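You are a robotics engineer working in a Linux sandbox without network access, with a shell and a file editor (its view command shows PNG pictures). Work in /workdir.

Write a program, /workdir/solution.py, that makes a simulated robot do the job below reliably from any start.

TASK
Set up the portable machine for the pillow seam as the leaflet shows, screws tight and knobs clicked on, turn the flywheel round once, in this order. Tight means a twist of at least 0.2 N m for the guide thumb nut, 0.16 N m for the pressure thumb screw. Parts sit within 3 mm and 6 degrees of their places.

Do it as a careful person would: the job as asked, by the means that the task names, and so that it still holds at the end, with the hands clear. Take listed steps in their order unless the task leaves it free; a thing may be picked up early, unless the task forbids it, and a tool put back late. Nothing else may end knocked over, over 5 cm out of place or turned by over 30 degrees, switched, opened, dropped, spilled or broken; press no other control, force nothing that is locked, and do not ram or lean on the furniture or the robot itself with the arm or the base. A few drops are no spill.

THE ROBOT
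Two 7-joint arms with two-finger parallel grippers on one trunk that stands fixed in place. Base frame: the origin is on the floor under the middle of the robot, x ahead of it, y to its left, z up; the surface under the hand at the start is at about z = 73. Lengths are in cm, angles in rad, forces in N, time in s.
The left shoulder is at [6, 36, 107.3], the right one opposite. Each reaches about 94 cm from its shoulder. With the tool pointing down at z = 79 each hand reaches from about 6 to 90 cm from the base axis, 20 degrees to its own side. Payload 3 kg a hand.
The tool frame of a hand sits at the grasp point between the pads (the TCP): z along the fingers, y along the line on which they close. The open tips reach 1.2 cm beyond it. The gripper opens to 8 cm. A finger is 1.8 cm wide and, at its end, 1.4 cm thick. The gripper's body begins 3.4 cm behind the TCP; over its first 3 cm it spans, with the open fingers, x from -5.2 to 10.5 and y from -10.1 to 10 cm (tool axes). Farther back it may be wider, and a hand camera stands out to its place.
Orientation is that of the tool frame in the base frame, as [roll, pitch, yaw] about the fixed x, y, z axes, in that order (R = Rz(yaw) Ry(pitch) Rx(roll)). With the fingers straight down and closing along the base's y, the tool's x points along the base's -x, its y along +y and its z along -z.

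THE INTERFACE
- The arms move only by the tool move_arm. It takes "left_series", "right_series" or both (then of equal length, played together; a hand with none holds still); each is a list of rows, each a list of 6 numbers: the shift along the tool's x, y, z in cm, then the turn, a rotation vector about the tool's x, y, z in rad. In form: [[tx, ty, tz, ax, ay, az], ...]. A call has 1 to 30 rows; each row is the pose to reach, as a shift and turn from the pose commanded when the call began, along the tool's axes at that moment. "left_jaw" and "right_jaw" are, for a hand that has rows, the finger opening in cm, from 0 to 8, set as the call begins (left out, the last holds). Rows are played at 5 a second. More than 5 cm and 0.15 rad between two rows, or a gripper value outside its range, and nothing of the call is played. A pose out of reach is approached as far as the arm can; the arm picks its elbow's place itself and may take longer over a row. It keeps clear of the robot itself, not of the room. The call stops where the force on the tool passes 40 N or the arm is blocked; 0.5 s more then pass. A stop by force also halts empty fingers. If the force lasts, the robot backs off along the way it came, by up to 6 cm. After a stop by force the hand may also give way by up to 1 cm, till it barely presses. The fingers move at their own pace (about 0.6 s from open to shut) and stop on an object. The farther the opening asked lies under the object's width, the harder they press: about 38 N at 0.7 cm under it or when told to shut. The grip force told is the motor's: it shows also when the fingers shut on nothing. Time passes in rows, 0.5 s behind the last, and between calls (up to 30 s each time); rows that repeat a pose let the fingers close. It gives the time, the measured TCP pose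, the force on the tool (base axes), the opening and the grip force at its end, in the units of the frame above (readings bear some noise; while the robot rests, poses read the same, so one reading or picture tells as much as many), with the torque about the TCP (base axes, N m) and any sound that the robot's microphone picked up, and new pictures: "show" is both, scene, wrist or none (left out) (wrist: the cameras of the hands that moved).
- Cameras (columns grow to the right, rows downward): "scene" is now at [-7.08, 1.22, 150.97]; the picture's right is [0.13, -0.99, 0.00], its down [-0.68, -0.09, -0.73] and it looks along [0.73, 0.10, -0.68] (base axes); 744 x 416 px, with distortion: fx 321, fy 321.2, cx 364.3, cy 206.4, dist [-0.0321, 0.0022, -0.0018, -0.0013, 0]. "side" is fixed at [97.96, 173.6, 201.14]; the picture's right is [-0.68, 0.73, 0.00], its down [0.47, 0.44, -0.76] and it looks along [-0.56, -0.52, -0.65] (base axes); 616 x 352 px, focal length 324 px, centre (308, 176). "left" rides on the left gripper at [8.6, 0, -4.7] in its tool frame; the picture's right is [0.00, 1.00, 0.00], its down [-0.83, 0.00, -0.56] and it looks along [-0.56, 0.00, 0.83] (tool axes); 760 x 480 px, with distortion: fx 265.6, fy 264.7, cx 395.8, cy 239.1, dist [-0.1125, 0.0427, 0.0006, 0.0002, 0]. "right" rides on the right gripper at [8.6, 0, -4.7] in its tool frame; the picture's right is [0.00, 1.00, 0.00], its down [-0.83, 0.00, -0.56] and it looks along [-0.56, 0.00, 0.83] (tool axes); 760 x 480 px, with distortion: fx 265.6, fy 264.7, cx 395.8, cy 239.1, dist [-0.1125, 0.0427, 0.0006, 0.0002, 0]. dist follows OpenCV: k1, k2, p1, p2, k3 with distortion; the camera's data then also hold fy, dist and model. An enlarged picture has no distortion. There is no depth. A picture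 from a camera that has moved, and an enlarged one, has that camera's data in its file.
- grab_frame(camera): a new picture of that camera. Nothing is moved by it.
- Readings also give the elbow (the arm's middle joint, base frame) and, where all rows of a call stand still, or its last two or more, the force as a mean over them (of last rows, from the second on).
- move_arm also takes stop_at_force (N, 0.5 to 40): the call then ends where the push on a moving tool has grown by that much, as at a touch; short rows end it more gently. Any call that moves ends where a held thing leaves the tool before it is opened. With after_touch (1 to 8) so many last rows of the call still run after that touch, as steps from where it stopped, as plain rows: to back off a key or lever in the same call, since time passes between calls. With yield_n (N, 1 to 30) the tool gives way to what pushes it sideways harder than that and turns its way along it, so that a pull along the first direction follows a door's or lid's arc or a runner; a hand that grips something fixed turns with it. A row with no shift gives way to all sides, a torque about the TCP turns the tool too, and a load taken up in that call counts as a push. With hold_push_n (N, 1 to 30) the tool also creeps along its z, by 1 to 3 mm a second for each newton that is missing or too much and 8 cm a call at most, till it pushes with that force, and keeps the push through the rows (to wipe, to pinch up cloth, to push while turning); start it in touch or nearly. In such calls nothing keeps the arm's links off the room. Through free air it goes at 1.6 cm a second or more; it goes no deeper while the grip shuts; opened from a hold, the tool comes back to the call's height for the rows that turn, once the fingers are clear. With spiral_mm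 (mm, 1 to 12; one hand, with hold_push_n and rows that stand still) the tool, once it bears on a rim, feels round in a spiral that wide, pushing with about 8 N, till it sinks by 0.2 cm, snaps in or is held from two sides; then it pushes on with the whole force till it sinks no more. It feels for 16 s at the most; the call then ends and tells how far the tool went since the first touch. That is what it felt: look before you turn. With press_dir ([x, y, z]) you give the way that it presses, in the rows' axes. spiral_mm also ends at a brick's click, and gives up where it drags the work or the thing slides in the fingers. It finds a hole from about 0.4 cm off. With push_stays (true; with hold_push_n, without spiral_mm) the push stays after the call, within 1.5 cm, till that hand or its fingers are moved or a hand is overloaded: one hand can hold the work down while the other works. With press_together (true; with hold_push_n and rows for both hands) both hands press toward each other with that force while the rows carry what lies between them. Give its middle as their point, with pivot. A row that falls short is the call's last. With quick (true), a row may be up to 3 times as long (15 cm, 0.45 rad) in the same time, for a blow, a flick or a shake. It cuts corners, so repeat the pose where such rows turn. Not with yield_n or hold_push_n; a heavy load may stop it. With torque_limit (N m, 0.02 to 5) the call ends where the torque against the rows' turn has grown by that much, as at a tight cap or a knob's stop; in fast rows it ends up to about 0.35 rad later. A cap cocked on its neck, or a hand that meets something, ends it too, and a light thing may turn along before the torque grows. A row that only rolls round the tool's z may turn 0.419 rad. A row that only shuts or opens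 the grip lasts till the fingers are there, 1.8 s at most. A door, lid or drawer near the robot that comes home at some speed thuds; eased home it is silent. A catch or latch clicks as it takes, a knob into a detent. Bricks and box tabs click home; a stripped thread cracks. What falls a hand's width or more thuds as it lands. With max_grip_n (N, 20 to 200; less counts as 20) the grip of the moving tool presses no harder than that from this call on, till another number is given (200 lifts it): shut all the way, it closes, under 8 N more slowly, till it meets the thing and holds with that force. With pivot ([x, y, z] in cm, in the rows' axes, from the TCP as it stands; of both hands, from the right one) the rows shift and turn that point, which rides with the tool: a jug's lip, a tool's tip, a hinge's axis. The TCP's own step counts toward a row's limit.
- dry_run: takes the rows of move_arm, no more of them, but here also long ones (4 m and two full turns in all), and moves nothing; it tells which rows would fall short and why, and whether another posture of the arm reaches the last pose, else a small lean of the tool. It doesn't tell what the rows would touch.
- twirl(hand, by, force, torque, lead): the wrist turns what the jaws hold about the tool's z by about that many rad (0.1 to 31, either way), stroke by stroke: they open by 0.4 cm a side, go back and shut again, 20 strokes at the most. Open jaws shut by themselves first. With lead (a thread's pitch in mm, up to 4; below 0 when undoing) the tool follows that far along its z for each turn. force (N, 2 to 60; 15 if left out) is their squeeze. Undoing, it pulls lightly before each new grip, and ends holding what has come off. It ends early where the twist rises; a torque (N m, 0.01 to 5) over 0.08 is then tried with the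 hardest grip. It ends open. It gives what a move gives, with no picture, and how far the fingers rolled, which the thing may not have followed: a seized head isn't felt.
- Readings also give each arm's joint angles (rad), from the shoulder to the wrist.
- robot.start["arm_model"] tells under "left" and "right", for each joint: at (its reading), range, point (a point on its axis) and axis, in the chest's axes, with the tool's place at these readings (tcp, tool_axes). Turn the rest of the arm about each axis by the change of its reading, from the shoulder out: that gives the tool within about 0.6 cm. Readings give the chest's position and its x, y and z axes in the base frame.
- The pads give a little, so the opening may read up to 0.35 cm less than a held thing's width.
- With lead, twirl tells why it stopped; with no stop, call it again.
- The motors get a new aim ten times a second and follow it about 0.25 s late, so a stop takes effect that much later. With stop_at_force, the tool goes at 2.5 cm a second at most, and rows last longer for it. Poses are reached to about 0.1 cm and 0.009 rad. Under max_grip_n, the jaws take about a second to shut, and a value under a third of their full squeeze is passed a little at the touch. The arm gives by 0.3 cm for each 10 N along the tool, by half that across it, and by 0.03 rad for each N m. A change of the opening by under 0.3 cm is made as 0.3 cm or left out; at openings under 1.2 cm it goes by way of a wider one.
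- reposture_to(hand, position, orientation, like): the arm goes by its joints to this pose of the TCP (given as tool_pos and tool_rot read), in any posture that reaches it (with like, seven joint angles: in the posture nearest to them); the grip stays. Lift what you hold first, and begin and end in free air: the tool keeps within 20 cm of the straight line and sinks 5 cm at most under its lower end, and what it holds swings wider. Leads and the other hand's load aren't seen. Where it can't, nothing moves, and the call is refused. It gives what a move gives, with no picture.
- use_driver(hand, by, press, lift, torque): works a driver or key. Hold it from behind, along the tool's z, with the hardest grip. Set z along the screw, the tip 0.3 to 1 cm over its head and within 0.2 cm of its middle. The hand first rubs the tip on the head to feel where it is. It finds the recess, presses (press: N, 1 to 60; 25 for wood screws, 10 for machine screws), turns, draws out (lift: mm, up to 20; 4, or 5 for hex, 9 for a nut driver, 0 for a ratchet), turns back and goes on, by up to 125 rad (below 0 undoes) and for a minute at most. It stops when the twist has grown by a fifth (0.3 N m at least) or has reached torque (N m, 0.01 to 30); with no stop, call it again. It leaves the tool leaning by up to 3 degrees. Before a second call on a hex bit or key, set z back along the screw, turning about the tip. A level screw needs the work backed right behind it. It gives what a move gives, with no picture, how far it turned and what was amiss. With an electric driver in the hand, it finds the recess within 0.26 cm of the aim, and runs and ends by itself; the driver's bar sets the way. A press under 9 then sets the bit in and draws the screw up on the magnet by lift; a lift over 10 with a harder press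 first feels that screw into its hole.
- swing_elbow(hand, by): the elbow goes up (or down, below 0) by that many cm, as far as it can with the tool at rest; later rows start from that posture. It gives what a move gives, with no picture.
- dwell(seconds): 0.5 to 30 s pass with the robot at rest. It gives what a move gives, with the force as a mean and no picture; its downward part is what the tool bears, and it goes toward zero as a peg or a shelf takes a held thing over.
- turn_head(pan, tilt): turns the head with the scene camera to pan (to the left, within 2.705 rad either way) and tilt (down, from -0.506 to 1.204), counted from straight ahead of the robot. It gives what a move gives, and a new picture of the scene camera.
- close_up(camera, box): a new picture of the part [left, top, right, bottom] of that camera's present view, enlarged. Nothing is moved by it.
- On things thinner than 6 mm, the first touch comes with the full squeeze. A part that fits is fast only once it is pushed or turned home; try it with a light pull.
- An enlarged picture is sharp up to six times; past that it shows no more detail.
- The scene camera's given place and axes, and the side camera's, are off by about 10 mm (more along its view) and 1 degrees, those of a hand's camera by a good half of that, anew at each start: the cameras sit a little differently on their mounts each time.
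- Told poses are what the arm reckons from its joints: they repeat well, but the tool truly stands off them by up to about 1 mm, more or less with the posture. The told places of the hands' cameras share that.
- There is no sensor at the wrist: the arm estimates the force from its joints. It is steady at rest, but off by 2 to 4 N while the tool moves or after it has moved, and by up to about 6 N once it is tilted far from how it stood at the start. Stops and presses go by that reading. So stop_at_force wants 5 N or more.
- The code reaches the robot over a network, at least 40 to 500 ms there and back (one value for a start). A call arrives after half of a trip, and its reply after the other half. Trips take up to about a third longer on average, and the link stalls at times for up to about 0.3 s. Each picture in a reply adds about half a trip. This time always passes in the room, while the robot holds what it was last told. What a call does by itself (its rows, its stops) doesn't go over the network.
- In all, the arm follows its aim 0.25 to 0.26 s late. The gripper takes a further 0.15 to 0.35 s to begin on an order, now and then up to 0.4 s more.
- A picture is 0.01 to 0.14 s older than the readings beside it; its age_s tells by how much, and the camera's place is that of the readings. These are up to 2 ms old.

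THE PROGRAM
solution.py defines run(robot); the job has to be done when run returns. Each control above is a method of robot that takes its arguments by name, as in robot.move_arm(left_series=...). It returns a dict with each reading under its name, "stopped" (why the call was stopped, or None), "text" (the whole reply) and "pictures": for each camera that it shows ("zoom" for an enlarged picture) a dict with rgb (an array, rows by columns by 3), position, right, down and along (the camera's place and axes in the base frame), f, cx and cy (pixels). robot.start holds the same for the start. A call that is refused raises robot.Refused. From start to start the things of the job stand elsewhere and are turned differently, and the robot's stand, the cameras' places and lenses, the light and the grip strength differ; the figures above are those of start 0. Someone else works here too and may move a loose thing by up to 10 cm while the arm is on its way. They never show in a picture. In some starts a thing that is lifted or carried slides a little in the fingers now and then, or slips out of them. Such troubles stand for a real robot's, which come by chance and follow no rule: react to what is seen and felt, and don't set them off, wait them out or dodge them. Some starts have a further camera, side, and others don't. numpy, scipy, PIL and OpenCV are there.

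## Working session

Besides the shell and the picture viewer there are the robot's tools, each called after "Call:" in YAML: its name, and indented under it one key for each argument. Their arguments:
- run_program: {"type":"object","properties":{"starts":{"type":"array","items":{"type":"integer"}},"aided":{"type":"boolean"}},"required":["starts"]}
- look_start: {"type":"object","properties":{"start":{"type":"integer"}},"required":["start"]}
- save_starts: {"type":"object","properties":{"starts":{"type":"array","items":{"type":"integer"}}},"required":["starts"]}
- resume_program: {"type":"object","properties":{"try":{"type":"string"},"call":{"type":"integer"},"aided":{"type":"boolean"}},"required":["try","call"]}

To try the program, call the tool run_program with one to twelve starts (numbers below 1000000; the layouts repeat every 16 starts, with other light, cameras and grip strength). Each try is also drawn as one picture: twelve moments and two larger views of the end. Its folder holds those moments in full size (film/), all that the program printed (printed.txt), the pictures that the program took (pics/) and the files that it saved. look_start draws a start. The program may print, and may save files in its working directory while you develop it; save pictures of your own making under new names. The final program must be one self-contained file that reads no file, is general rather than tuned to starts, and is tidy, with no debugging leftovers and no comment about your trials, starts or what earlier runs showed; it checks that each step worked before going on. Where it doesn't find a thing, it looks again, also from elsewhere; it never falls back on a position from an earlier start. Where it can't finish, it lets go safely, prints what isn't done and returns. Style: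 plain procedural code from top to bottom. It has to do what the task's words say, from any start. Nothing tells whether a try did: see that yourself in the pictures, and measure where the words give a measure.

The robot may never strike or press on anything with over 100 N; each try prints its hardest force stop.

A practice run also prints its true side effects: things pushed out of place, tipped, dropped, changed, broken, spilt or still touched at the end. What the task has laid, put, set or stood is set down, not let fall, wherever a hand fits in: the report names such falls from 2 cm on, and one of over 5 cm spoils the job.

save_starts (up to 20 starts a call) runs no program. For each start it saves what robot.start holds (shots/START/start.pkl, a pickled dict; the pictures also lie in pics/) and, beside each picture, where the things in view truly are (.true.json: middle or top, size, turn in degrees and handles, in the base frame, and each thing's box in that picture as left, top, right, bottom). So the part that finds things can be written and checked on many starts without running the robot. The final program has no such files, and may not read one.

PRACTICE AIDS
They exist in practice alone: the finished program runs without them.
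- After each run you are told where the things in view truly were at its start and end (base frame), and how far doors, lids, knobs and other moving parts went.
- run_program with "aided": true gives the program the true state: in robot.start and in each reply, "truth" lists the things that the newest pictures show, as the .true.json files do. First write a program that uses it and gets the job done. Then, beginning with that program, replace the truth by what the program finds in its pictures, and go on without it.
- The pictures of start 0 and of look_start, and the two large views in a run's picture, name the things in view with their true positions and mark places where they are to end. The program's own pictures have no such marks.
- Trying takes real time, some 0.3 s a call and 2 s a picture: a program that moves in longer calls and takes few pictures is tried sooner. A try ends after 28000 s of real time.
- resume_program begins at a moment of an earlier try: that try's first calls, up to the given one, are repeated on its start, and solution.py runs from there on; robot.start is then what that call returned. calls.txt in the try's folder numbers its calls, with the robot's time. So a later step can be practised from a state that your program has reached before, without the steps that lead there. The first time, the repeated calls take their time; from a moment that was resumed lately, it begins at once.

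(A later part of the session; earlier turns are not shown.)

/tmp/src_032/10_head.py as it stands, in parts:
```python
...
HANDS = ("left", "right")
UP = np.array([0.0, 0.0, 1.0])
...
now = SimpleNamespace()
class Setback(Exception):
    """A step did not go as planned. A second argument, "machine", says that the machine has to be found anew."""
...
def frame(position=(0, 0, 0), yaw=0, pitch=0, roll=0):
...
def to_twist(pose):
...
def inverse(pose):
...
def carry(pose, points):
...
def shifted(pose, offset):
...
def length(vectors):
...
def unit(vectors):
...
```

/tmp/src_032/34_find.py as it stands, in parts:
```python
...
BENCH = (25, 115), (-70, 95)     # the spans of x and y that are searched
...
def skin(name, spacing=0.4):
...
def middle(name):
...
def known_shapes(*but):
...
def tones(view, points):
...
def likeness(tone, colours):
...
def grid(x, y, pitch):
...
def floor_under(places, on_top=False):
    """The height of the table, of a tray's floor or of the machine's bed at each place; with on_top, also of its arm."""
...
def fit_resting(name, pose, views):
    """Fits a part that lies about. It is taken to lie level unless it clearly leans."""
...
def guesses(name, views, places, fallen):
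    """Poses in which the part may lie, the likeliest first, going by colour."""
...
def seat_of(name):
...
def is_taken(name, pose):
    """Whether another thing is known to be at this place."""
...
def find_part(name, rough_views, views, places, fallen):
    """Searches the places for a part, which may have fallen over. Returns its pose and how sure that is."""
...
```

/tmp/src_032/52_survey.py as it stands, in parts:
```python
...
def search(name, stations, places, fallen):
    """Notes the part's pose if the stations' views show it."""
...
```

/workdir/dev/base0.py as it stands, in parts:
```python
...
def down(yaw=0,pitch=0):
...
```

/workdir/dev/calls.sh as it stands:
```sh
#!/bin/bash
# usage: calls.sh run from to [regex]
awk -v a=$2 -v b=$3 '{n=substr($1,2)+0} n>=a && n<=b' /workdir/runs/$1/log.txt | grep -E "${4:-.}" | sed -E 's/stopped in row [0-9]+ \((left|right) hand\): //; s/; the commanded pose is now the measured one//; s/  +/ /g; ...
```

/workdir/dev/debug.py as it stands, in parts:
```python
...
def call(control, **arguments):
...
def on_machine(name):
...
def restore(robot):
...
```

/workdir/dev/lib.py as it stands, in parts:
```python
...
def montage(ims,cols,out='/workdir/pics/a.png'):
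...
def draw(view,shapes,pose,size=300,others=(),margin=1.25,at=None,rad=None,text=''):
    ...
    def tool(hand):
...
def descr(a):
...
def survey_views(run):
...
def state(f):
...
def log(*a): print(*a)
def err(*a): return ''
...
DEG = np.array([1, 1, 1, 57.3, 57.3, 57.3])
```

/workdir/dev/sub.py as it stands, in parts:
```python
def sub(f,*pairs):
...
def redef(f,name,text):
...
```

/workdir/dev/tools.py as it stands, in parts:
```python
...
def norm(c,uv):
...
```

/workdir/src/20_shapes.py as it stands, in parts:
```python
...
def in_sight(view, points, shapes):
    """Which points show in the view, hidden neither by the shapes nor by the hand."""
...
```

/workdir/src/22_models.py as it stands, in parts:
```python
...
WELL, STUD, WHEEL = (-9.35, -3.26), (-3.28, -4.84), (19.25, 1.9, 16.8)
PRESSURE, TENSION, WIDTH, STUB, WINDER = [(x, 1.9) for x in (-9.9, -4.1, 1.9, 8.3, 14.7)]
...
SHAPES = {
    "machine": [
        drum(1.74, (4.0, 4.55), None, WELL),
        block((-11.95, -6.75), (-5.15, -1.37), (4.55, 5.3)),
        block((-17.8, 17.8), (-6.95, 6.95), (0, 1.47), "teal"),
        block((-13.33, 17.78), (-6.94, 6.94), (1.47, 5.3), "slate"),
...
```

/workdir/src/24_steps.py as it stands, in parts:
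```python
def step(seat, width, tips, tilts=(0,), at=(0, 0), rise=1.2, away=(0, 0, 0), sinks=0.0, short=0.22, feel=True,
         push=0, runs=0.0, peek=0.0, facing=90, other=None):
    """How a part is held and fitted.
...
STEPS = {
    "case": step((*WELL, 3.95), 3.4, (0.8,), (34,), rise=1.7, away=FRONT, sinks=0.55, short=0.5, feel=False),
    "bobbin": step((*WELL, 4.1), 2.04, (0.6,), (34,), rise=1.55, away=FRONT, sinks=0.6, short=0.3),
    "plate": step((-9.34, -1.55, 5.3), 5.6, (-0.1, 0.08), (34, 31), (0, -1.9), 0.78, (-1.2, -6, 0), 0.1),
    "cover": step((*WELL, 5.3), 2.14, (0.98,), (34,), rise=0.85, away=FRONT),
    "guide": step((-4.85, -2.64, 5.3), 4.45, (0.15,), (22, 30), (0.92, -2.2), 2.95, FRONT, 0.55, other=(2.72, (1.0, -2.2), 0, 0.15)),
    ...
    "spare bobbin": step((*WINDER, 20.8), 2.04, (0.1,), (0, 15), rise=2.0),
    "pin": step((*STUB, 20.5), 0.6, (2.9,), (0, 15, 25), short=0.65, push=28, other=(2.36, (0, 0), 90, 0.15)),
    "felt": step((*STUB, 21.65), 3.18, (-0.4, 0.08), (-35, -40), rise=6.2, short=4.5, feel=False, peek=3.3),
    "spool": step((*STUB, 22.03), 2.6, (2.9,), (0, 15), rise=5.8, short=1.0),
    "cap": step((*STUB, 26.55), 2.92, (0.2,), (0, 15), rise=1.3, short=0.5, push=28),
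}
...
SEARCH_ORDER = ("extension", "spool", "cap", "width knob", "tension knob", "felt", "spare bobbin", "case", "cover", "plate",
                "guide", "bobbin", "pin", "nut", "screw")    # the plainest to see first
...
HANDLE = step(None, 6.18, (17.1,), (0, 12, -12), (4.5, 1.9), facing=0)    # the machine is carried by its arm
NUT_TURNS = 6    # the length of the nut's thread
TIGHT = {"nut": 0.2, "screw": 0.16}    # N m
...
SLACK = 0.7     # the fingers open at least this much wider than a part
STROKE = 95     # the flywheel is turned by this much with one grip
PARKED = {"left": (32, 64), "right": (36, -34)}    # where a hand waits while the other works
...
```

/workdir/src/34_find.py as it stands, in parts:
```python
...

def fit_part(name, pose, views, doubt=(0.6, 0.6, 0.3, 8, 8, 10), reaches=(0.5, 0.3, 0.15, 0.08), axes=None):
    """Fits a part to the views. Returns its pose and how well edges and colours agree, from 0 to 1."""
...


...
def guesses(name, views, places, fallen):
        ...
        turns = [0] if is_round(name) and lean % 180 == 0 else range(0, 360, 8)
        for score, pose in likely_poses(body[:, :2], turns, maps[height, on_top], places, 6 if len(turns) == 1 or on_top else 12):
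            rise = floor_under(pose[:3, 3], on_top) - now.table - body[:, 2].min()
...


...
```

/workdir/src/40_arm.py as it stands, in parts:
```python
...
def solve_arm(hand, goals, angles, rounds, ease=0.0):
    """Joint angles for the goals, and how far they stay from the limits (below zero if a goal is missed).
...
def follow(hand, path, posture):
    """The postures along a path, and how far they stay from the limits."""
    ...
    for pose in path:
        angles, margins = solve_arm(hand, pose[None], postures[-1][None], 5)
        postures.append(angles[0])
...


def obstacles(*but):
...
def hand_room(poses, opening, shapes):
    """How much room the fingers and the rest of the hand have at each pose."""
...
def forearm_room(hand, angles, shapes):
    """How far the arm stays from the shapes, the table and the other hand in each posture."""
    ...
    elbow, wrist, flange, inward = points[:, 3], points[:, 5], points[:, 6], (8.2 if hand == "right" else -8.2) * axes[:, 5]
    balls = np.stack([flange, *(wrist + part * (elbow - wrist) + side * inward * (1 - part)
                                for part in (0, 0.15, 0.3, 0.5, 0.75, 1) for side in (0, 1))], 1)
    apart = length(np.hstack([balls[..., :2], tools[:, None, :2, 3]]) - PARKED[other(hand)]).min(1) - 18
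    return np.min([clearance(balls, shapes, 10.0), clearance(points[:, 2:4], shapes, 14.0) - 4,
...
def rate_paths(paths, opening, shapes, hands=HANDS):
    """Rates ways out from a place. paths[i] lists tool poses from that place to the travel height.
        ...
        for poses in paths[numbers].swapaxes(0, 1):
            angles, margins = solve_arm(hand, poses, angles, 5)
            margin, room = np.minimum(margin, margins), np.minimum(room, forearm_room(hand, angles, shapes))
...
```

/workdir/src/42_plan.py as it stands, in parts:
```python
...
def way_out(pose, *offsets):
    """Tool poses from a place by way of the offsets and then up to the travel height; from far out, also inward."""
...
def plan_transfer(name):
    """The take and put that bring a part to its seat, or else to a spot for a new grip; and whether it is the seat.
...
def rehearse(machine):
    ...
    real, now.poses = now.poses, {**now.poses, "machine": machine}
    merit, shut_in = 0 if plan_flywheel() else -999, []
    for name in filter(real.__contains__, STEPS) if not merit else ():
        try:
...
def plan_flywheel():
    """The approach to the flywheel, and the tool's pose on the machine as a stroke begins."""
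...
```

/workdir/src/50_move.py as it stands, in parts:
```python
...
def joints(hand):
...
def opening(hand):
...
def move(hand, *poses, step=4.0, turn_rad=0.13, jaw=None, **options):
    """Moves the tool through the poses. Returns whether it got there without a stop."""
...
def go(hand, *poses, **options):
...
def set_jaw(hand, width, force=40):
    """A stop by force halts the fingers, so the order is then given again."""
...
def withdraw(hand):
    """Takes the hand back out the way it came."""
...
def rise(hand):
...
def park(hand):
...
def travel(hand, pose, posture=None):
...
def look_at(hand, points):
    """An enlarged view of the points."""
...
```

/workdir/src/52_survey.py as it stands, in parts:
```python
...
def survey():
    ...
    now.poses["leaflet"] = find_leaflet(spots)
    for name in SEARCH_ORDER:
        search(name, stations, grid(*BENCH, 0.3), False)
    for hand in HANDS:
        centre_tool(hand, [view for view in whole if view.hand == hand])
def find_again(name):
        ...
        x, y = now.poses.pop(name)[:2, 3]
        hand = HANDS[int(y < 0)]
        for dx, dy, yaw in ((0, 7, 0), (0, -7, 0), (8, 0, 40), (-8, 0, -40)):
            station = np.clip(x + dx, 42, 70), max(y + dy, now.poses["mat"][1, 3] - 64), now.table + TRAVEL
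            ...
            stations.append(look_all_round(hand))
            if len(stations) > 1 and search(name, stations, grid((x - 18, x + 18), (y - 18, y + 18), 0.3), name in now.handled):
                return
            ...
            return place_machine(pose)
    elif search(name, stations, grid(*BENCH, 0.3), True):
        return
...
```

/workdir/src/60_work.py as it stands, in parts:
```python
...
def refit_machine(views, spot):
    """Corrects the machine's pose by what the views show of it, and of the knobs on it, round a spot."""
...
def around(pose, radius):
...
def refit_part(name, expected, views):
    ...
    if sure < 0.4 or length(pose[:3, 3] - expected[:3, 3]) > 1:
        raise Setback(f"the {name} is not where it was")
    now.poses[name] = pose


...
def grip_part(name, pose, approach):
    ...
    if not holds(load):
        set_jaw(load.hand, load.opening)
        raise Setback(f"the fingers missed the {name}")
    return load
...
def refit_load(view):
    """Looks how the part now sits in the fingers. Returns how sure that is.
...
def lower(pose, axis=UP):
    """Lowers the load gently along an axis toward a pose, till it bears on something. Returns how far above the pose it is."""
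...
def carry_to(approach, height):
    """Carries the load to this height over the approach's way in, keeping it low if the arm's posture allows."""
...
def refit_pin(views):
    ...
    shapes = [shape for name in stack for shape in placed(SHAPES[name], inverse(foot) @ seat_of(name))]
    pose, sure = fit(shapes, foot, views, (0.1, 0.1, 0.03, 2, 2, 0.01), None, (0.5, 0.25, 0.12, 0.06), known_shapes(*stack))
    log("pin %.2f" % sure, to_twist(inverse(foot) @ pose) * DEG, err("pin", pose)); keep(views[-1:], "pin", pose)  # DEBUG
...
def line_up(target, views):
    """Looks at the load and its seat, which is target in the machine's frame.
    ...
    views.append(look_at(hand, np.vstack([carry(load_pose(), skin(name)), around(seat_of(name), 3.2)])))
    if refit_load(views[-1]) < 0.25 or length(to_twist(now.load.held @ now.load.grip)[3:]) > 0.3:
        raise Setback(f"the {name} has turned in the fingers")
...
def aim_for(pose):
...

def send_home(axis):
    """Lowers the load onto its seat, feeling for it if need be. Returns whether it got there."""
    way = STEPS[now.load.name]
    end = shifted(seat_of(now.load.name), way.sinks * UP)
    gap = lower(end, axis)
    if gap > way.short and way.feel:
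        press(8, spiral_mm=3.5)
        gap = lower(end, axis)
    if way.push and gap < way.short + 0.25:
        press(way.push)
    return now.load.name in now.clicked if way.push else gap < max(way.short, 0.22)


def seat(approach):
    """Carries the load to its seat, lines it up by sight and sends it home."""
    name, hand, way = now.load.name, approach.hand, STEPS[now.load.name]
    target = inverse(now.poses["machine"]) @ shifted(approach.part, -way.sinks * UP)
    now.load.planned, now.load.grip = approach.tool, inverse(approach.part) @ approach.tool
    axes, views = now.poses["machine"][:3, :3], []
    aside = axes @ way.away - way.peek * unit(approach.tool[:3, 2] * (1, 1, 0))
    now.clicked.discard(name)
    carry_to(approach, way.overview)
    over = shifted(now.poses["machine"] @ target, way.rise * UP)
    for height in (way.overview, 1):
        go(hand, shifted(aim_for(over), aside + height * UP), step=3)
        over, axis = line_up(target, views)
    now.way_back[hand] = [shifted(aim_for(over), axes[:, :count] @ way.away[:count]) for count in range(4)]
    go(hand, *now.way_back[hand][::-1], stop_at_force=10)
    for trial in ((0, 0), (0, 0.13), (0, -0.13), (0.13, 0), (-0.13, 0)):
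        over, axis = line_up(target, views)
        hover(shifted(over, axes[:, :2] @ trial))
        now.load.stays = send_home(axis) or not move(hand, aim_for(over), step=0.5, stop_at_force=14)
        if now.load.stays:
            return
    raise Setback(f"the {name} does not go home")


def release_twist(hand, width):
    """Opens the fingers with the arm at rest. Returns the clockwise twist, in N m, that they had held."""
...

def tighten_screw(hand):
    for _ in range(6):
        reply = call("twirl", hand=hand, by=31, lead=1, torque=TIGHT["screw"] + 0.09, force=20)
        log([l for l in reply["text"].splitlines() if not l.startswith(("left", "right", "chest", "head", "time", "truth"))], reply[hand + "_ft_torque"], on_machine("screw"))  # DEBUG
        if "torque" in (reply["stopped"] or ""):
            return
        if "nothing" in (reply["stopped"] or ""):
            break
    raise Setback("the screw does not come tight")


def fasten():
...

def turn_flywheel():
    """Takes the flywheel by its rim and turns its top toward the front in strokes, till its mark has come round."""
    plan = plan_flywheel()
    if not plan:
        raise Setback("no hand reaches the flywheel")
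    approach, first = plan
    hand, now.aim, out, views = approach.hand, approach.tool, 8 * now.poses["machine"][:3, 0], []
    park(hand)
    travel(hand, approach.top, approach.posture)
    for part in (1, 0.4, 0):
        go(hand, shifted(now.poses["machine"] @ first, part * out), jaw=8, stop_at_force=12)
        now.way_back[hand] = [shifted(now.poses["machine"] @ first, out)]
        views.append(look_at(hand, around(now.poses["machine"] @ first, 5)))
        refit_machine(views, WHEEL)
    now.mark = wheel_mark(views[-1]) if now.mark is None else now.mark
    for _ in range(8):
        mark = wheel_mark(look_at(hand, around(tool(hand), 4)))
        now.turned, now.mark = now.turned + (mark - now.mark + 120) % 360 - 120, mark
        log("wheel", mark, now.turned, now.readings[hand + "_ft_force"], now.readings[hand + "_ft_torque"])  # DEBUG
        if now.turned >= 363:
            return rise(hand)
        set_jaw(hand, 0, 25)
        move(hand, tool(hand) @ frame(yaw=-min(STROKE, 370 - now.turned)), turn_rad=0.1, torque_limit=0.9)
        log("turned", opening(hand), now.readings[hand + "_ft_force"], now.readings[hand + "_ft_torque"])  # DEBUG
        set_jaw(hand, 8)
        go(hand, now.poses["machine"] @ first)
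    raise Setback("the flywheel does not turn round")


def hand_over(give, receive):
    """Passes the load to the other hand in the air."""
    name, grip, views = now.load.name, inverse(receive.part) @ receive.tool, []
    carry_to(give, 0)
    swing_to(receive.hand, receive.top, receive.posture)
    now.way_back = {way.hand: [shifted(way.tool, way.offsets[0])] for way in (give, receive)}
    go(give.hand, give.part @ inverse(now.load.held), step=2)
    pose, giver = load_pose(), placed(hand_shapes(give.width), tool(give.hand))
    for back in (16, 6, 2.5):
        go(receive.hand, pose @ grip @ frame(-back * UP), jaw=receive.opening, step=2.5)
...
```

```bash
cd /workdir && cat > /tmp/t.py <<'E'
exec(open('dev/lib.py').read())
for r in sorted(glob.glob('runs/035_*')):
    m=re.search(r'machine to \[(.*?)\] (\S+)',open(r+'/log.txt').read())
    if m:
        state(r+'/state_case.pkl'); print((to_twist(inverse(frame([float(x) for x in m[1].split()],float(m[2])))@now.poses['machine'])*DEG)[[0,1,5]].round(1),end='')
print()
whole,tiles=survey_views('runs/035_start143'); del now.poses['bobbin']
P=frame((60.5,30.9,73.02)); near=[v for v in tiles if in_sight(v,carry(P,[middle('bobbin')]),[])[0]]
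print(len(near),fit_resting('bobbin',P,near)[1],is_taken('bobbin',P),[g[:2,3].round(1) for g in guesses('bobbin',whole,grid(*BENCH,.3),False)])
montage([draw(v,SHAPES['bobbin'],P,200,known_shapes('bobbin'),at=P[:3,3],rad=5) for v in near],6)
E
python3 /tmp/t.py
```

```text
[0.1 0.3 0.1][ 0.1  0.  -0.1][0.1 0.4 0.4][ 0.4 -0.1  0.3][ 0.3  0.4 -0. ][-0.2 -0.   0.3][-0.1  0.3  0.1][0.2 0.3 0.1][0.1 0.  0.2][-0.   0.1  0.3][-0.1  0.   0. ][-0.1  0.2  0.2]
8 0.9778263546569333 False [array([ 85.9, -36.7]), array([ 87.7, -27.1]), array([ 88.9, -21.1]), array([ 71.8, -23.5])]
```

View /workdir/pics/a.png

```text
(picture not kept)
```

```bash
cd /workdir && cat > /tmp/t.py <<'E'
exec(open('dev/lib.py').read())
for r in sorted(glob.glob('runs/035_*')+glob.glob('runs/032_*')):
    whole,tiles=survey_views(r); P=now.poses.pop('bobbin')
    if r.endswith('143'): P=frame((60.5,30.9,73.02))
    for n in('pin','nut','screw'): now.poses.pop(n,0)
    pts=carry(P,[(.65*np.cos(a),.65*np.sin(a),1.15) for a in range(12)])
    T=np.array([np.median(tones(v,pts),0) for v in whole if in_sight(v,pts,known_shapes()).all()])
    G=guesses('bobbin',whole,grid(*BENCH,.3),False)
    print(r[-3:],np.median(T,0).round(2),likeness(T,['white']).round(1),now.wood['left'].round(2),[i for i,g in enumerate(G) if length(g[:2,3]-P[:2,3])<1],len(G))
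E
python3 /tmp/t.py
```

```text
100 [-0.13  0.23  0.25] [1.  0.9 0.8 1.  0.8 1. ] [ 0.18 -0.28  5.07] [0] 4
105 [-0.12  0.21  0.25] [1. 1. 1. 1. 1. 1.] [ 0.12 -0.23  5.12] [0] 2
109 [-0.13  0.24  0.41] [1.  1.  1.  1.  1.  0.9] [ 0.12 -0.23  5.08] [0] 1
114 [-0.12  0.21  0.27] [1.  1.  1.  1.  1.  0.9] [ 0.07 -0.18  5.11] [0] 4
115 [-0.14  0.26  0.37] [0.9 0.8 0.8 1. ] [ 0.16 -0.28  5.09] [1] 3
117 [-0.13  0.22  0.36] [1.  1.  0.9 1.  1.  1.  1. ] [ 0.12 -0.18  4.97] [0] 4
118 [-0.12  0.21  0.25] [1. 1. 1. 1. 1. 1. 1.] [ 0.07 -0.14  5.13] [0] 4
122 [-0.12  0.21  0.25] [1. 1. 1. 1. 1. 1.] [ 0.1  -0.24  5.11] [0] 4
123 [-0.13  0.24  0.43] [0.9 1.  1.  0.9 0.9 0.8 0.9 0.9] [ 0.14 -0.24  5.08] [0] 5
124 [-0.13  0.25  0.37] [0.9 0.9 0.9 0.9 0.9] [ 0.13 -0.26  5.06] [0] 2
126 [-0.12  0.21  0.25] [1.  1.  1.  1.  0.9] [ 0.12 -0.28  5.25] [0] 3
t97 [-0.13  0.22  0.42] [1.  1.  1.  1.  1.  1.  0.9] [ 0.14 -0.21  4.94] [0] 3
128 [-0.12  0.21  0.25] [1.  1.  1.  0.9 0.9] [ 0.15 -0.28  5.11] [0] 5
129 [-0.13  0.22  0.37] [1. 1. 1. 1. 1. 1. 1.] [ 0.15 -0.24  5.03] [0] 3
130 [-0.14  0.25  0.39] [0.9 0.9 0.8 0.4 1.  1. ] [ 0.11 -0.24  4.89] [0] 6
131 [-0.14  0.27  0.49] [0.8 0.8 0.7 0.6] [ 0.17 -0.29  4.98] [1] 6
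132 [-0.14  0.26  0.41] [1.  0.8 0.8 0.8 0.8 1. ] [ 0.19 -0.28  4.99] [0] 6
133 [-0.13  0.23  0.36] [1. 1. 1. 1. 1. 1. 1.] [ 0.14 -0.24  5.09] [0] 4
134 [-0.12  0.21  0.25] [1. 1. 1. 1. 1. 1. 1.] [ 0.11 -0.2   5.09] [0] 3
135 [-0.12  0.21  0.25] [1.  1.  1.  0.9 1. ] [ 0.15 -0.23  5.1 ] [0] 4
136 [-0.12  0.21  0.39] [1. 1. 1. 1. 1. 1. 1.] [ 0.13 -0.22  5.1 ] [0] 4
137 [-0.13  0.24  0.53] [0.9 0.8 0.9 1.  0.9 0.8] [ 0.16 -0.29  4.96] [0] 4
139 [-0.13  0.23  0.38] [0.9 1.  1.  1.  1.  1.  1. ] [ 0.15 -0.25  5.07] [0] 4
143 [-0.15  0.26  0.39] [0.8 0.7 0.6 0.8 0.6 0.9] [ 0.2  -0.28  5.05] [] 5
```

```bash
cd /workdir && grep found runs/035_start137/log.txt | head -21 | grep -E "spool|cap|knob|felt|spare" | sed -E 's/  +/ /g' | cut -c15-70 | tr '\n' ';'; cat > dev/x_wheel.py <<'E'

def run(robot):
    restore(robot); h = "right"
    def show(t):
        m = TRUTH["machine"]; c = carry(frame((*m["centre"][:2], m["centre"][2] - 11.2), m["yaw"]), WHEEL)
        print(t, m["centre"], m["yaw"], tool(h)[:3, 3], carry(inverse(tool(h)), c), (to_twist(inverse(first) @ tool(h)) * DEG)[3:].round(), now.readings["right_ft_force"], opening(h), (now.readings["stopped"] or "")[20:70])
    first = tool(h); call("dwell", seconds=0.5); show("start")
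    for k in range(4):
        set_jaw(h, 0, 25); show("shut")
        move(h, tool(h) @ frame(yaw=-93), turn_rad=0.1, torque_limit=0.9, yield_n=4); show("turned")
        set_jaw(h, 8); show("open")
        go(h, shifted(first, tool(h)[:3, 3] - first[:3, 3])); v = look_at(h, around(tool(h), 4)); print(wheel_mark(v))
E
python3 dev/build.py --state runs/035_start129/state_flywheel.pkl --extra dev/x_wheel.py
```

```text
 spool 0.93 ERR [ 0.03 -0.12 -0.12] tilt 0/0; cap 0.78 ERR [-0.02 -0.09 0.1 ] tilt 0/0; width knob 0.89 ERR [ 0.03 -0.05 0.11] tilt 0/0; tension knob 0.92 ERR [-0.08 -0.08 -0.05] tilt 0/0; felt 0.80 ERR [ 0.03 -0.07 0.04] tilt 0/0; spare bobbin 0.93 ERR [ 0.04 -0.1 -0.09] tilt 0/0;resume at call 870
```

Call:
resume_program:
  try: "035_start129"
  call: 879
  aided: true

```text
start 129: the program ran to its end; ended at 2117 s after 21 calls; force stops 0; side effects: none; picture: runs/039_start129/film.png
truly, at the start (base frame, cm): portable machine middle [70.9, -2.7, 84.2], turned 179.0 degrees; bobbin case middle [56.8, 23.0, 74.4], turned -90.0 degrees; wound bobbin middle [74.7, 27.8, 74.3], turned 35.0 degrees; throat plate middle [66.3, 23.5, 74.7], turned -90.0 degrees; bobbin cover middle [56.8, 34.7, 74.5], turned -90.0 degrees; half-inch edge guide middle [87.8, 19.9, 73.6], turned -162.0 degrees; bed extension middle [74.2, 34.0, 75.6], turned -90.0 degrees; spool felt middle [71.8, -33.5, 74.7], turned -90.0 degrees; top spool middle [74.4, -39.8, 75.9], turned 3.0 degrees; spare bobbin middle [75.4, -47.4, 73.6], turned 73.0 degrees; guide thumb nut middle [63.6, 33.2, 74.4], turned 37.0 degrees; pressure thumb screw middle [87.5, -36.3, 73.8], turned -93.0 degrees; tension knob middle [69.4, -23.5, 73.8], turned -76.0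 degrees; width knob middle [85.6, -24.8, 73.8], turned -168.0 degrees; spool holder pin middle [68.5, -43.7, 74.7], turned -135.0 degrees; spool cap middle [57.3, -36.0, 74.3], turned -82.0 degrees
truly, at the end (base frame, cm): portable machine middle [64.4, -1.7, 84.2], turned -111.0 degrees; bobbin case middle [64.8, 8.2, 77.5], turned -141.0 degrees; wound bobbin middle [64.8, 8.1, 77.6], turned -57.0 degrees; throat plate middle [66.3, 7.6, 78.4], turned -111.0 degrees; bobbin cover middle [64.7, 8.1, 79.0], turned -111.0 degrees; half-inch edge guide middle [63.6, 4.0, 78.8], turned -110.0 degrees; bed extension middle [70.1, 13.0, 76.3], turned -111.0 degrees; spool felt middle [63.1, -10.2, 94.8], turned 152.0 degrees; top spool middle [63.1, -10.2, 97.2], turned 17.0 degrees; spare bobbin middle [60.8, -16.1, 94.4], turned 66.0 degrees; guide thumb nut middle [61.0, 3.2, 79.9], turned -33.0 degrees; pressure thumb screw middle [69.8, 6.8, 94.4], turned -84.0 degrees; tension knob middle [67.7, 1.4, 94.3], turned 101.0 degrees; width knob middle [65.5, -4.1, 94.3], turned 170.0 degrees; spool holder pin middle [63.2, -10.1, 96.9], turned 134.0 degrees; spool cap middle [63.2, -10.1, 100.1], turned -57.0 degrees
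start [64.4, -1.7, 84.2] -111.0 [ 58.86 -20.47  89.9 ] [-0.35  0.09  0.26] [-0. -0.  0.] [-2.6, 1.7, -0.4] 7.96 
shut [64.4, -1.7, 84.2] -111.0 [ 58.86 -20.47  89.91] [-0.36  0.08  0.26] [-0. -0.  0.] [-2.5, 1.8, 0.0] 6.15 
turned [64.4, -1.7, 84.2] -111.0 [ 58.96 -20.5   89.58] [-0.31 -0.11  0.26] [  0.  -0. -93.] [-2.7, 0.1, -1.2] 6.15 
open [64.4, -1.7, 84.2] -111.0 [ 58.97 -20.4   89.74] [-0.18 -0.21  0.16] [  0.  -0. -93.] [-1.0, 1.7, -0.9] 7.99 
104
shut [64.4, -1.7, 84.2] -111.0 [ 59.03 -20.48  89.78] [-0.15  0.11  0.21] [-0.  0. -0.] [1.6, 1.8, 1.9] 6.09 
turned [64.4, -1.7, 84.2] -111.0 [ 59.1  -20.5   89.85] [-0.01 -0.12  0.2 ] [ -0.  -0. -93.] [-2.4, 0.1, -0.2] 6.09 
open [64.4, -1.7, 84.2] -111.0 [ 59.04 -20.46  89.84] [-0.05 -0.18  0.19] [ -0.  -0. -93.] [-1.9, 1.1, -0.8] 7.99 
186
shut [64.4, -1.7, 84.2] -111.0 [ 59.03 -20.45  89.8 ] [-0.17  0.1   0.18] [-0.  0. -0.] [-2.4, 1.7, -0.7] 6.09 
turned [64.4, -1.7, 84.2] -111.0 [ 59.12 -20.48  89.82] [-0.03 -0.1   0.18] [  0.   0. -93.] [-1.8, 2.9, -1.4] 6.09 
open [64.4, -1.7, 84.2] -111.0 [ 59.12 -20.48  89.82] [-0.03 -0.1   0.18] [  0.   0. -93.] [-1.7, 2.4, -1.4] 7.99 
268
shut [64.4, -1.7, 84.2] -111.0 [ 59.06 -20.46  89.79] [-0.14  0.09  0.18] [ 0.  0. -0.] [-2.2, 1.4, -1.4] 6.15 
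turned [64.4, -1.7, 84.2] -111.0 [ 59.14 -20.48  89.83] [-0.01 -0.08  0.17] [  0.  -0. -93.] [1.1, 1.6, -1.1] 6.15 
open [64.4, -1.7, 84.2] -111.0 [ 59.11 -20.45  89.84] [-0.02 -0.12  0.15] [  0.  -0. -93.] [-1.6, 2.2, -2.0] 7.99 
12
```

```bash
cd /workdir && dev/calls.sh 035_start135 1010 1069 "in hand" | cut -c1-100; cat > /tmp/t.py <<'E'
import re,glob,numpy as np
R={};S={}
for f in glob.glob('runs/03[35]*/log.txt'):
    for p in open(f).read().split('===== ')[1:]:
        n=p.split('\n')[0]
        for m in re.finditer(r'in hand (\S+) (\S+) .*ERR \[(.*?)\] tilt (\d+)/(\d+)',p):
            if abs(int(m[4])-int(m[5]))<8: R.setdefault(n,[]).append(max(float(m[1]),float(m[2])))
        for m in re.finditer(r'seen (\S+) .*ERR \[(.*?)\] tilt (\d+)/(\d+)',p):
            if np.linalg.norm([float(x) for x in m[2].split()])<.6: S.setdefault(n,[]).append(float(m[1]))
for n,v in R.items(): print(n,len(v),np.percentile(v,[0,5,50]).round(2),'seen',np.percentile(S[n],[0,5,50]).round(2))
E
python3 /tmp/t.py; dev/calls.sh 035_start133 225 250 | cut -c1-120
```

```text
[1011 2480s] in hand 0.87 0.86 [0.03 0.08 -0.37] ERR [-0.21 0.21 0.08] tilt 0/0
[1015 2490s] in hand 0.89 0.90 [0.01 0.01 0.14] ERR [0.03 0.15 0.04] tilt 0/0
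[1017 2492s] in hand 0.87 0.89 [0.01 -0.01 0.01] ERR [0.12 0.13 0.05] tilt 0/0
[1019 2496s] in hand 0.87 0.87 [0.01 -0. 0.02] ERR [0.03 0.21 0.1] tilt 0/0
[1028 2529s] in hand 0.30 0.43 [0.06 0.41 -5.42] ERR [0.26 0.3 -0.87] tilt 5/38
[1037 2547s] in hand 0.39 0.42 [-0.01 -0.05 -0.73] ERR [0.34 0.26 -0.79] tilt 6/38
[1046 2565s] in hand 0.38 0.33 [0. 0.03 -0.69] ERR [0.22 0.23 -0.97] tilt 0/39
[1055 2583s] in hand 0.27 0.31 [0.01 0.06 -0.94] ERR [0.2 0.27 -0.99] tilt 0/38
[1067 2611s] in hand 0.35 0.47 [0.1 -0.25 -18.07] ERR [0.61 0.1 -0.72] tilt 18/38
width knob 60 [0.77 0.79 0.87] seen [0.77 0.82 0.87]
screw 82 [0.71 0.74 0.84] seen [0.68 0.73 0.84]
spare bobbin 52 [0.81 0.83 0.88] seen [0.   0.74 0.88]
pin 90 [0.53 0.66 0.81] seen [0.   0.76 0.86]
felt 56 [0.69 0.73 0.81] seen [0.69 0.76 0.85]
spool 54 [0.71 0.75 0.8 ] seen [0.76 0.78 0.86]
cap 57 [0.76 0.77 0.82] seen [0.74 0.76 0.85]
case 48 [0.85 0.86 0.92] seen [0.57 0.58 0.74]
bobbin 44 [0.83 0.85 0.92] seen [0.83 0.87 0.92]
plate 52 [0.65 0.68 0.89] seen [0.77 0.78 0.87]
cover 48 [0.65 0.72 0.84] seen [0.71 0.75 0.84]
guide 52 [0.67 0.7  0.78] seen [0.22 0.59 0.71]
nut 36 [0.62 0.65 0.76] seen [0.63 0.65 0.71]
extension 36 [0.61 0.67 0.78] seen [0.65 0.71 0.85]
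tension knob 40 [0.76 0.8  0.86] seen [0.81 0.82 0.86]
machine 6 [0.79 0.8  0.87] seen [0.75 0.77 0.83]
[225 369s] seen 0.60 [-0.05 0.07 0.12] ERR [-0.11 0.08 0.09] tilt 0/0
[227 374s] seen 0.66 [0.03 -0.04 -0.07] ERR [-0.08 0.04 0.03] tilt 0/0
[229 377s] seen 0.67 [-0.03 0.03 0.05] ERR [-0.11 0.07 0.08] tilt 0/0
[234 387s] gripped 4.36 4.45
[236 388s] in hand 0.75 0.53 [-0.01 -0.02 0.66] ERR [-0.21 0.09 0.16] tilt 0/1
[236 388s] route (array([23.32, 23.36]), 18)
[239 400s] posture [0.49 0.62 0.15 2.05 -0.18 0.48 0.15] [0.65 0.61 0. 2.05 -0. 0.48 0.03]
[240 400s] in hand 0.73 0.77 [-0. 0. -0.02] ERR [-0.15 0.04 0.08] tilt 1/0
[242 405s] lowered [0.17 -0.01 0.04] [-1.2, 0.6, 4.0] ERR [-0.13 0.08 0.1] tilt 0/0
[243 407s] plan guide l(53,1) y-35 t22 m7.9 l(64,12) y10 t22 m4.2 True
[247 415s] seen 0.22 [0.01 -0.17 0.05] ERR [0.31 0.33 0.12] tilt 0/0
[247 415s] SETBACK the guide is not where it was
```

```bash
cd /workdir && cat dev/sub.py && cat > /tmp/e.py <<'E'
exec(open('dev/sub.py').read())
sub('24','"pin": step((*STUB, 20.5), 0.6, (2.9,), (0, 15, 25), short=0.65,','"pin": step((*STUB, 20.5), 0.6, (2.9,), (0, 15, 25), short=0.68,',
    'rise=1.3, short=0.5, push=28)','rise=1.3, short=0.4, feel=False, push=28)',
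    'STROKE = 95 ','STROKE = 93 ',
    'NUT_TURNS = 6 ','''# Where a part is tried on its seat, one after the other: toward the hand's camera, and sideways.
TRIALS = (-0.05, 0), (-0.2, 0), (0.12, 0), (-0.05, 0.13), (-0.05, -0.13), (-0.35, 0)
NUT_TURNS = 6 ''')
sub('40','''    balls = np.stack([flange, *(wrist + part * (elbow - wrist) + side * inward * (1 - part)
                                for part in (0, 0.15, 0.3, 0.5, 0.75, 1) for side in (0, 1))], 1)
''','''    balls = np.stack([flange - back * tools[:, :3, 2] for back in (0, 4.5, 9, 13.5)]
                     + [wrist + part * (elbow - wrist) + side * inward * (1 - part)
                        for part in (0, 0.15, 0.3, 0.5, 0.75, 1) for side in (0, 1)], 1)
''','postures[-1][None], 5)','postures[-1][None], 6)','solve_arm(hand, poses, angles, 5)','solve_arm(hand, poses, angles, 10)')
redef('42','plan_flywheel','''def plan_flywheel(backs=(8, 4.5)):
    """The approach to the flywheel, from as far back along its axis as there is room.

    Its first is the tool's pose on the machine as a stroke begins.
    """
    hub = frame(WHEEL, pitch=-90)
    rolls = [[hub @ frame(yaw=first - part * STROKE) for part in (1, 0.5, 0)] for first in range(0, 360, 20)]
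    for back in backs:
        out = back * now.poses["machine"][:3, 0]
        paths = np.array([[*tools[:2], *way_out(tools[2], out)] for tools in now.poses["machine"] @ rolls])
        way = max(rate_paths(paths, 8, obstacles()), key=lambda way: way.merit, default=None)
        if way:
            vars(way).update(first=rolls[way.number][2], out=out)
            return way
    return None
''')
sub('42','''    merit, shut_in = 0 if plan_flywheel() else -999, []
    for name in filter(real.__contains__, STEPS) if not merit else ():''','''    merit, shut_in = 0 if plan_flywheel([8]) else -30 if plan_flywheel([6]) else -999, []
    for name in filter(real.__contains__, STEPS) if merit > -100 else ():''')
redef('60','turn_flywheel','''def turn_flywheel():
    """Takes the flywheel by its rim and turns its top toward the front in strokes, till its mark has come round.

    The hand gives way as it turns, so that it does not drag the machine about.
    """
    approach = plan_flywheel()
    if not approach:
        raise Setback("no hand reaches the flywheel")
    hand, now.aim, views, rolled = approach.hand, approach.tool, [], STROKE
    park(hand)
    travel(hand, approach.top, approach.posture)
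    for part in (1, 0.5, 0):
        go(hand, shifted(now.poses["machine"] @ approach.first, part * approach.out), jaw=8, stop_at_force=12)
        now.way_back[hand] = [shifted(now.poses["machine"] @ approach.first, approach.out)]
        views.append(look_at(hand, around(now.poses["machine"] @ approach.first, 5)))
        refit_machine(views, WHEEL)
    first = now.poses["machine"] @ approach.first
    now.mark = wheel_mark(views[-1]) if now.mark is None else now.mark
    for _ in range(8):
        mark = wheel_mark(look_at(hand, around(tool(hand), 4)))
        gained = (mark - now.mark + 120) % 360 - 120
        log("wheel", mark, now.turned + gained, now.readings[hand + "_ft_force"], now.readings[hand + "_ft_torque"])  # DEBUG
        if not -25 < gained < rolled + 35:
            raise Setback("the mark on the flywheel can't be followed")
        now.turned, now.mark = now.turned + gained, mark
        if now.turned >= 363:
            return rise(hand)
        set_jaw(hand, 0, 25)
        if abs(opening(hand) - 6.15) > 0.4:
            set_jaw(hand, 8)
            raise Setback("the fingers missed the flywheel")
        rolled = min(STROKE, 372 - now.turned)
        move(hand, tool(hand) @ frame(yaw=-rolled), turn_rad=0.1, torque_limit=0.9, yield_n=4)
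        log("turned", opening(hand), now.readings[hand + "_ft_force"], tool(hand)[:3, 3] - first[:3, 3], err("machine", None, WHEEL))  # DEBUG
        set_jaw(hand, 8)
        go(hand, shifted(first, np.clip(tool(hand)[:3, 3] - first[:3, 3], -0.5, 0.5)))
    raise Setback("the flywheel does not turn round")
''')
sub('60','''        raise Setback(f"the {name} is not where it was")
    now.poses[name] = pose
''','''        raise Setback(f"the {name} is not where it was")
    now.poses[name] = kept_on_floor(name, pose)
''','''        set_jaw(load.hand, load.opening)
        raise''','''        set_jaw(load.hand, max(load.opening, opening(load.hand) + 2))
        raise''','refit_load(views[-1]) < 0.25','refit_load(views[-1]) < 0.5',
'(0.1, 0.1, 0.03, 2, 2, 0.01)','(0.1, 0.1, 0.1, 2, 2, 0.01)')
sub('34','''def fit_part(name''','''def kept_on_floor(name, pose):
    """The pose of a part that rests on a floor, brought near to that floor's known height."""
    points = carry(pose, skin(name))
    gap = points[:, 2].min() - floor_under(points.mean(0))
    return shifted(pose, (np.clip(gap, -0.1, 0.2) - gap) * UP) if -0.55 < gap < 0.45 else pose


def fit_part(name''','6 if len(turns) == 1 or on_top else 12','6 if on_top else 14')
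redef('60','send_home','''def send_home(axis):
    """Lowers the load onto its seat, feeling for it if need be. Returns whether it got there.

    A push fit is then pressed till it clicks, and a threaded part lightly onto the start of its thread.
    """
    way = STEPS[now.load.name]
    end = shifted(seat_of(now.load.name), way.sinks * UP)
    gap = lower(end, axis)
    if gap > way.short and way.feel:
        press(8, spiral_mm=3.5)
        gap = lower(end, axis)
    if gap > max(way.short, 0.22):
        return False
    if way.push or way.runs:
        press(way.push or 6)
    return not way.push or now.load.name in now.clicked


def side_view(pose):
    """The tool's pose turned about the load, so that the camera sees the seat from the side; if there is room for it."""
    load, shapes = now.load, obstacles()
    pivot = frame((pose @ load.held)[:3, 3])
    for yaw in (65, -65, 40, -40):
        path = np.array([pivot @ frame(yaw=part * yaw) @ inverse(pivot) @ pose for part in np.linspace(0, 1, 7)])
        postures, margin = follow(load.hand, path, joints(load.hand))
        if margin > 0.2 and min(np.min(hand_room(path, load.opening, shapes)), *forearm_room(load.hand, postures, shapes)) > 1.5:
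            return [path[-1]]
    return []
''')
redef('60','seat','''def seat(approach):
    """Carries the load to its seat, lines it up by sight and sends it home."""
    name, hand, way = now.load.name, approach.hand, STEPS[now.load.name]
    target = inverse(now.poses["machine"]) @ shifted(approach.part, -way.sinks * UP)
    now.load.planned, now.load.grip = approach.tool, inverse(approach.part) @ approach.tool
    axes, level = now.poses["machine"][:3, :3], unit(approach.tool[:3, :3].T * (1, 1, 0))
    aside = axes @ way.away - way.peek * level[2]
    now.clicked.discard(name)
    carry_to(approach, way.overview)
    over = shifted(now.poses["machine"] @ target, way.rise * UP)
    for trial in TRIALS:
        high, views = shifted(aim_for(over), aside + way.overview * UP), []
        for station in [*(() if any(way.away) else side_view(high)), high, None]:
            go(hand, *([shifted(aim_for(over), aside + UP)] if station is None else [high, station]), step=3)
            over, axis = line_up(target, views)
        now.way_back[hand] = [shifted(aim_for(over), axes[:, :count] @ way.away[:count]) for count in range(4)]
        go(hand, *now.way_back[hand][::-1], stop_at_force=10)
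        over, axis = line_up(target, views)
        hover(shifted(over, trial @ level[:2]))
        now.load.stays = send_home(axis) or not move(hand, aim_for(over), step=0.5, stop_at_force=14)
        if now.load.stays:
            return
        withdraw(hand)
    raise Setback(f"the {name} does not go home")
''')
redef('60','tighten_screw','''def tighten_screw(hand):
    """Twirls the screw down. If the fingers slip short of the twist first asked for, a smaller margin will do."""
    for margin in (0.09, 0.09, 0.09, 0.07, 0.05, 0.04, 0.03):
        reply = call("twirl", hand=hand, by=31, lead=1, torque=TIGHT["screw"] + margin, force=20)
        log([l for l in reply["text"].splitlines() if not l.startswith(("left", "right", "chest", "head", "time", "truth"))], reply[hand + "_ft_torque"], on_machine("screw"))  # DEBUG
        if "torque" in (reply["stopped"] or ""):
            return
        if "nothing" in (reply["stopped"] or ""):
            break
    raise Setback("the screw does not come tight")
''')
redef('52','search','''def search(name, stations, places, fallen, least):
    """Notes the part's pose if the stations' views show it at least that surely."""
    whole, tiles = [views[0] for views in stations], sum([views[1:] for views in stations], [])
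    pose, sure = find_part(name, whole, tiles, places, fallen)
    log("found", name, "%.2f" % sure, err(name, pose))  # DEBUG
    if sure > least:
        now.poses[name] = pose
    return sure > least
''')
sub('52','''    for name in SEARCH_ORDER:
        search(name, stations, grid(*BENCH, 0.3), False)
''','''    for least, name in product((0.7, 0.5), SEARCH_ORDER):
        if name not in now.poses:
            search(name, stations, grid(*BENCH, 0.3), False, least)
''','''        hand = HANDS[int(y < 0)]
''','''        hand, places = HANDS[int(y < 0)], grid((x - 18, x + 18), (y - 18, y + 18), 0.3)
''','search(name, stations, grid((x - 18, x + 18), (y - 18, y + 18), 0.3), name in now.handled)','search(name, stations, places, name in now.handled, 0.7)',
'grid(*BENCH, 0.3), True)','grid(*BENCH, 0.3), True, 0.5)')
E
python3 /tmp/e.py && cat > /tmp/t.py <<'E'
exec(open('dev/lib.py').read())
state('runs/035_start132/state_cover.pkl'); t=time.time(); print([descr(a) for a in plan_transfer('cover')[:2]],time.time()-t)
for r in sorted(glob.glob('runs/035_*/state_flywheel.pkl')):
    state(r); w=plan_flywheel(); print(r[14:17],w and (descr(w),length(w.out)))
E
python3 /tmp/t.py; cat dev/t_plan.py
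```

```text
def sub(f,*pairs):
    import glob; f=glob.glob('/workdir/src/'+f+'*')[0] if '/' not in f else f
    s=open(f).read()
    for a,b in zip(pairs[::2],pairs[1::2]):
        assert a in s,a
        s=s.replace(a,b)
    open(f,'w').write(s)
def redef(f,name,text):
    import glob,re; f=glob.glob('/workdir/src/'+f+'*')[0]; s=open(f).read()
    i=s.index('def '+name+'('); m=re.search(r'\n\n\n',s[i:]+'\n\n\n'); j=i+m.end()
    open(f,'w').write(s[:i]+(text.strip('\n')+'\n\n\n' if text else '')+s[j:])
['l(52,50) y0 t34 m5.7', 'l(67,23) y-21 t34 m3.9'] 0.30268263816833496
128 ('r(77,0) y90 t90 m2.3', np.float64(4.499999999999999))
129 ('r(59,-20) y69 t90 m2.8', np.float64(7.9999999999999964))
130 ('r(74,-15) y99 t90 m2.9', np.float64(8.000000000000034))
131 ('r(68,-4) y90 t90 m2.8', np.float64(8.000000000000009))
133 ('r(75,-10) y99 t90 m2.9', np.float64(8.000000000000016))
134 ('r(63,-16) y80 t90 m2.8', np.float64(7.999999999999999))
135 ('r(74,-8) y89 t90 m2.8', np.float64(8.0))
136 ('r(73,-15) y99 t90 m2.9', np.float64(7.9999999999999885))
exec(open('dev/lib.py').read())
L=[]; log=lambda *a: L.append(a[2].split()[1])
for s in map(int,sys.argv[1:]):
    world(s); t=time.time(); L.clear()
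    try: last,first=choose_machine_place()
    except Setback: print('start',s,'NO PLACE'); continue
    print('start',s,'mat',now.poses['mat'][:2,3],last[:2,3],'%.0f'%yaw_of(last),'%.0fs'%(time.time()-t),' '.join(L),end=' ')
    for n in first:
        try: a,b=plan_fetch(n,last); now.poses[n]=b.part; print('| fetch',n,descr(a),descr(b),end=' ')
        except Setback: print('| FETCH FAIL',n,now.poses[n][:2,3],end=' ')
    if not np.allclose(last,now.poses['machine']):
        r=plan_machine_move(last,40); print('lift %.0f'%(r[1][0,2,3]-73) if r else 'MOVE FAIL',end=' ')
    now.poses['machine']=last
    for n in STEPS:
        try:
            for k in range(5):
                a,b,seated=plan_transfer(n)
                if min(a.merit,b.merit)<1.5: print('|',n,descr(a),descr(b),end=' ')
                if seated: break
                now.poses[n]=b.part; print('+'+n[:2],end='')
        except Setback as e: print('| FAIL',n,now.poses[n][:2,3],len(seat_approaches(n,seating_grips(n))),len(approaches(n,now.poses[n],carrying_grips(n))),end=' ')
        now.poses[n]=seat_of(n)
    print(flush=True)
```

```bash
cd /workdir && python3 - <<'E'
exec(open('dev/sub.py').read())
sub('dev/t_plan.py',"    now.poses['machine']=last\n","    r=np.random.default_rng(s+5); now.poses['machine']=last@frame((*r.normal(0,.5,2),0),r.normal(0,1.5))\n","time.time()-t),' '.join(L),end","time.time()-t),max(map(float,L)),end")
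E
(python3 dev/t_plan.py $(seq 0 39) > /tmp/plan_a.txt 2>&1 &) ; python3 dev/build.py --state runs/033_start100/state_pin.pkl --skip "case,bobbin,plate,cover,guide,nut,extension,tension knob"
```

```text
resume at call 257
```

Call:
resume_program:
  try: "033_start100"
  call: 257
  aided: true

```text
start 100: the program ran to its end; ended at 1109 s after 214 calls; force stops 0; side effects: none; picture: runs/040_start100/film.png
truly, at the start (base frame, cm): portable machine middle [65.3, 13.9, 84.2], turned 44.0 degrees; bobbin case middle [51.8, 38.0, 74.4], turned -90.0 degrees; wound bobbin middle [52.8, 43.2, 74.3], turned 88.0 degrees; throat plate middle [61.3, 38.5, 74.7], turned -90.0 degrees; bobbin cover middle [51.8, 49.7, 74.5], turned -90.0 degrees; half-inch edge guide middle [72.6, 39.0, 74.3], turned -90.0 degrees; bed extension middle [69.2, 49.0, 75.6], turned -90.0 degrees; spool felt middle [66.8, -18.5, 74.7], turned -90.0 degrees; top spool middle [59.6, -24.2, 75.9], turned 138.0 degrees; spare bobbin middle [49.1, -27.1, 74.3], turned -165.0 degrees; guide thumb nut middle [57.2, 46.9, 74.4], turned 113.0 degrees; pressure thumb screw middle [80.9, -8.7, 73.8], turned -27.0 degrees; tension knob middle [53.2, -21.8, 74.5], turned -146.0 degrees; width knob middle [81.4, -26.4, 73.8], turned -113.0 degrees; spool holder pin middle [66.6, -22.9, 74.5], turned 117.0 degrees; spool cap middle [59.1, -16.4, 74.3], turned 105.0 degrees
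truly, at the end (base frame, cm): portable machine middle [70.2, 10.7, 84.2], turned -89.0 degrees; bobbin case middle [51.8, 38.0, 74.4], turned -90.0 degrees; wound bobbin middle [52.8, 43.2, 74.3], turned 88.0 degrees; throat plate middle [61.3, 38.5, 74.7], turned -90.0 degrees; bobbin cover middle [51.8, 49.7, 74.5], turned -90.0 degrees; half-inch edge guide middle [72.6, 39.0, 74.3], turned -90.0 degrees; bed extension middle [69.2, 49.0, 75.6], turned -90.0 degrees; spool felt middle [72.1, 2.4, 94.8], turned -118.0 degrees; top spool middle [72.1, 2.4, 97.2], turned 153.0 degrees; spare bobbin middle [72.3, -4.0, 94.4], turned 151.0 degrees; guide thumb nut middle [57.2, 46.9, 74.4], turned 113.0 degrees; pressure thumb screw middle [71.9, 20.6, 94.4], turned 51.0 degrees; tension knob middle [53.2, -21.8, 74.5], turned -146.0 degrees; width knob middle [72.1, 8.8, 94.3], turned -100.0 degrees; spool holder pin middle [72.2, 2.4, 96.9], turned 166.0 degrees; spool cap middle [72.2, 2.4, 100.1], turned 46.0 degrees
The machine is set up and its flywheel turned round once.
```

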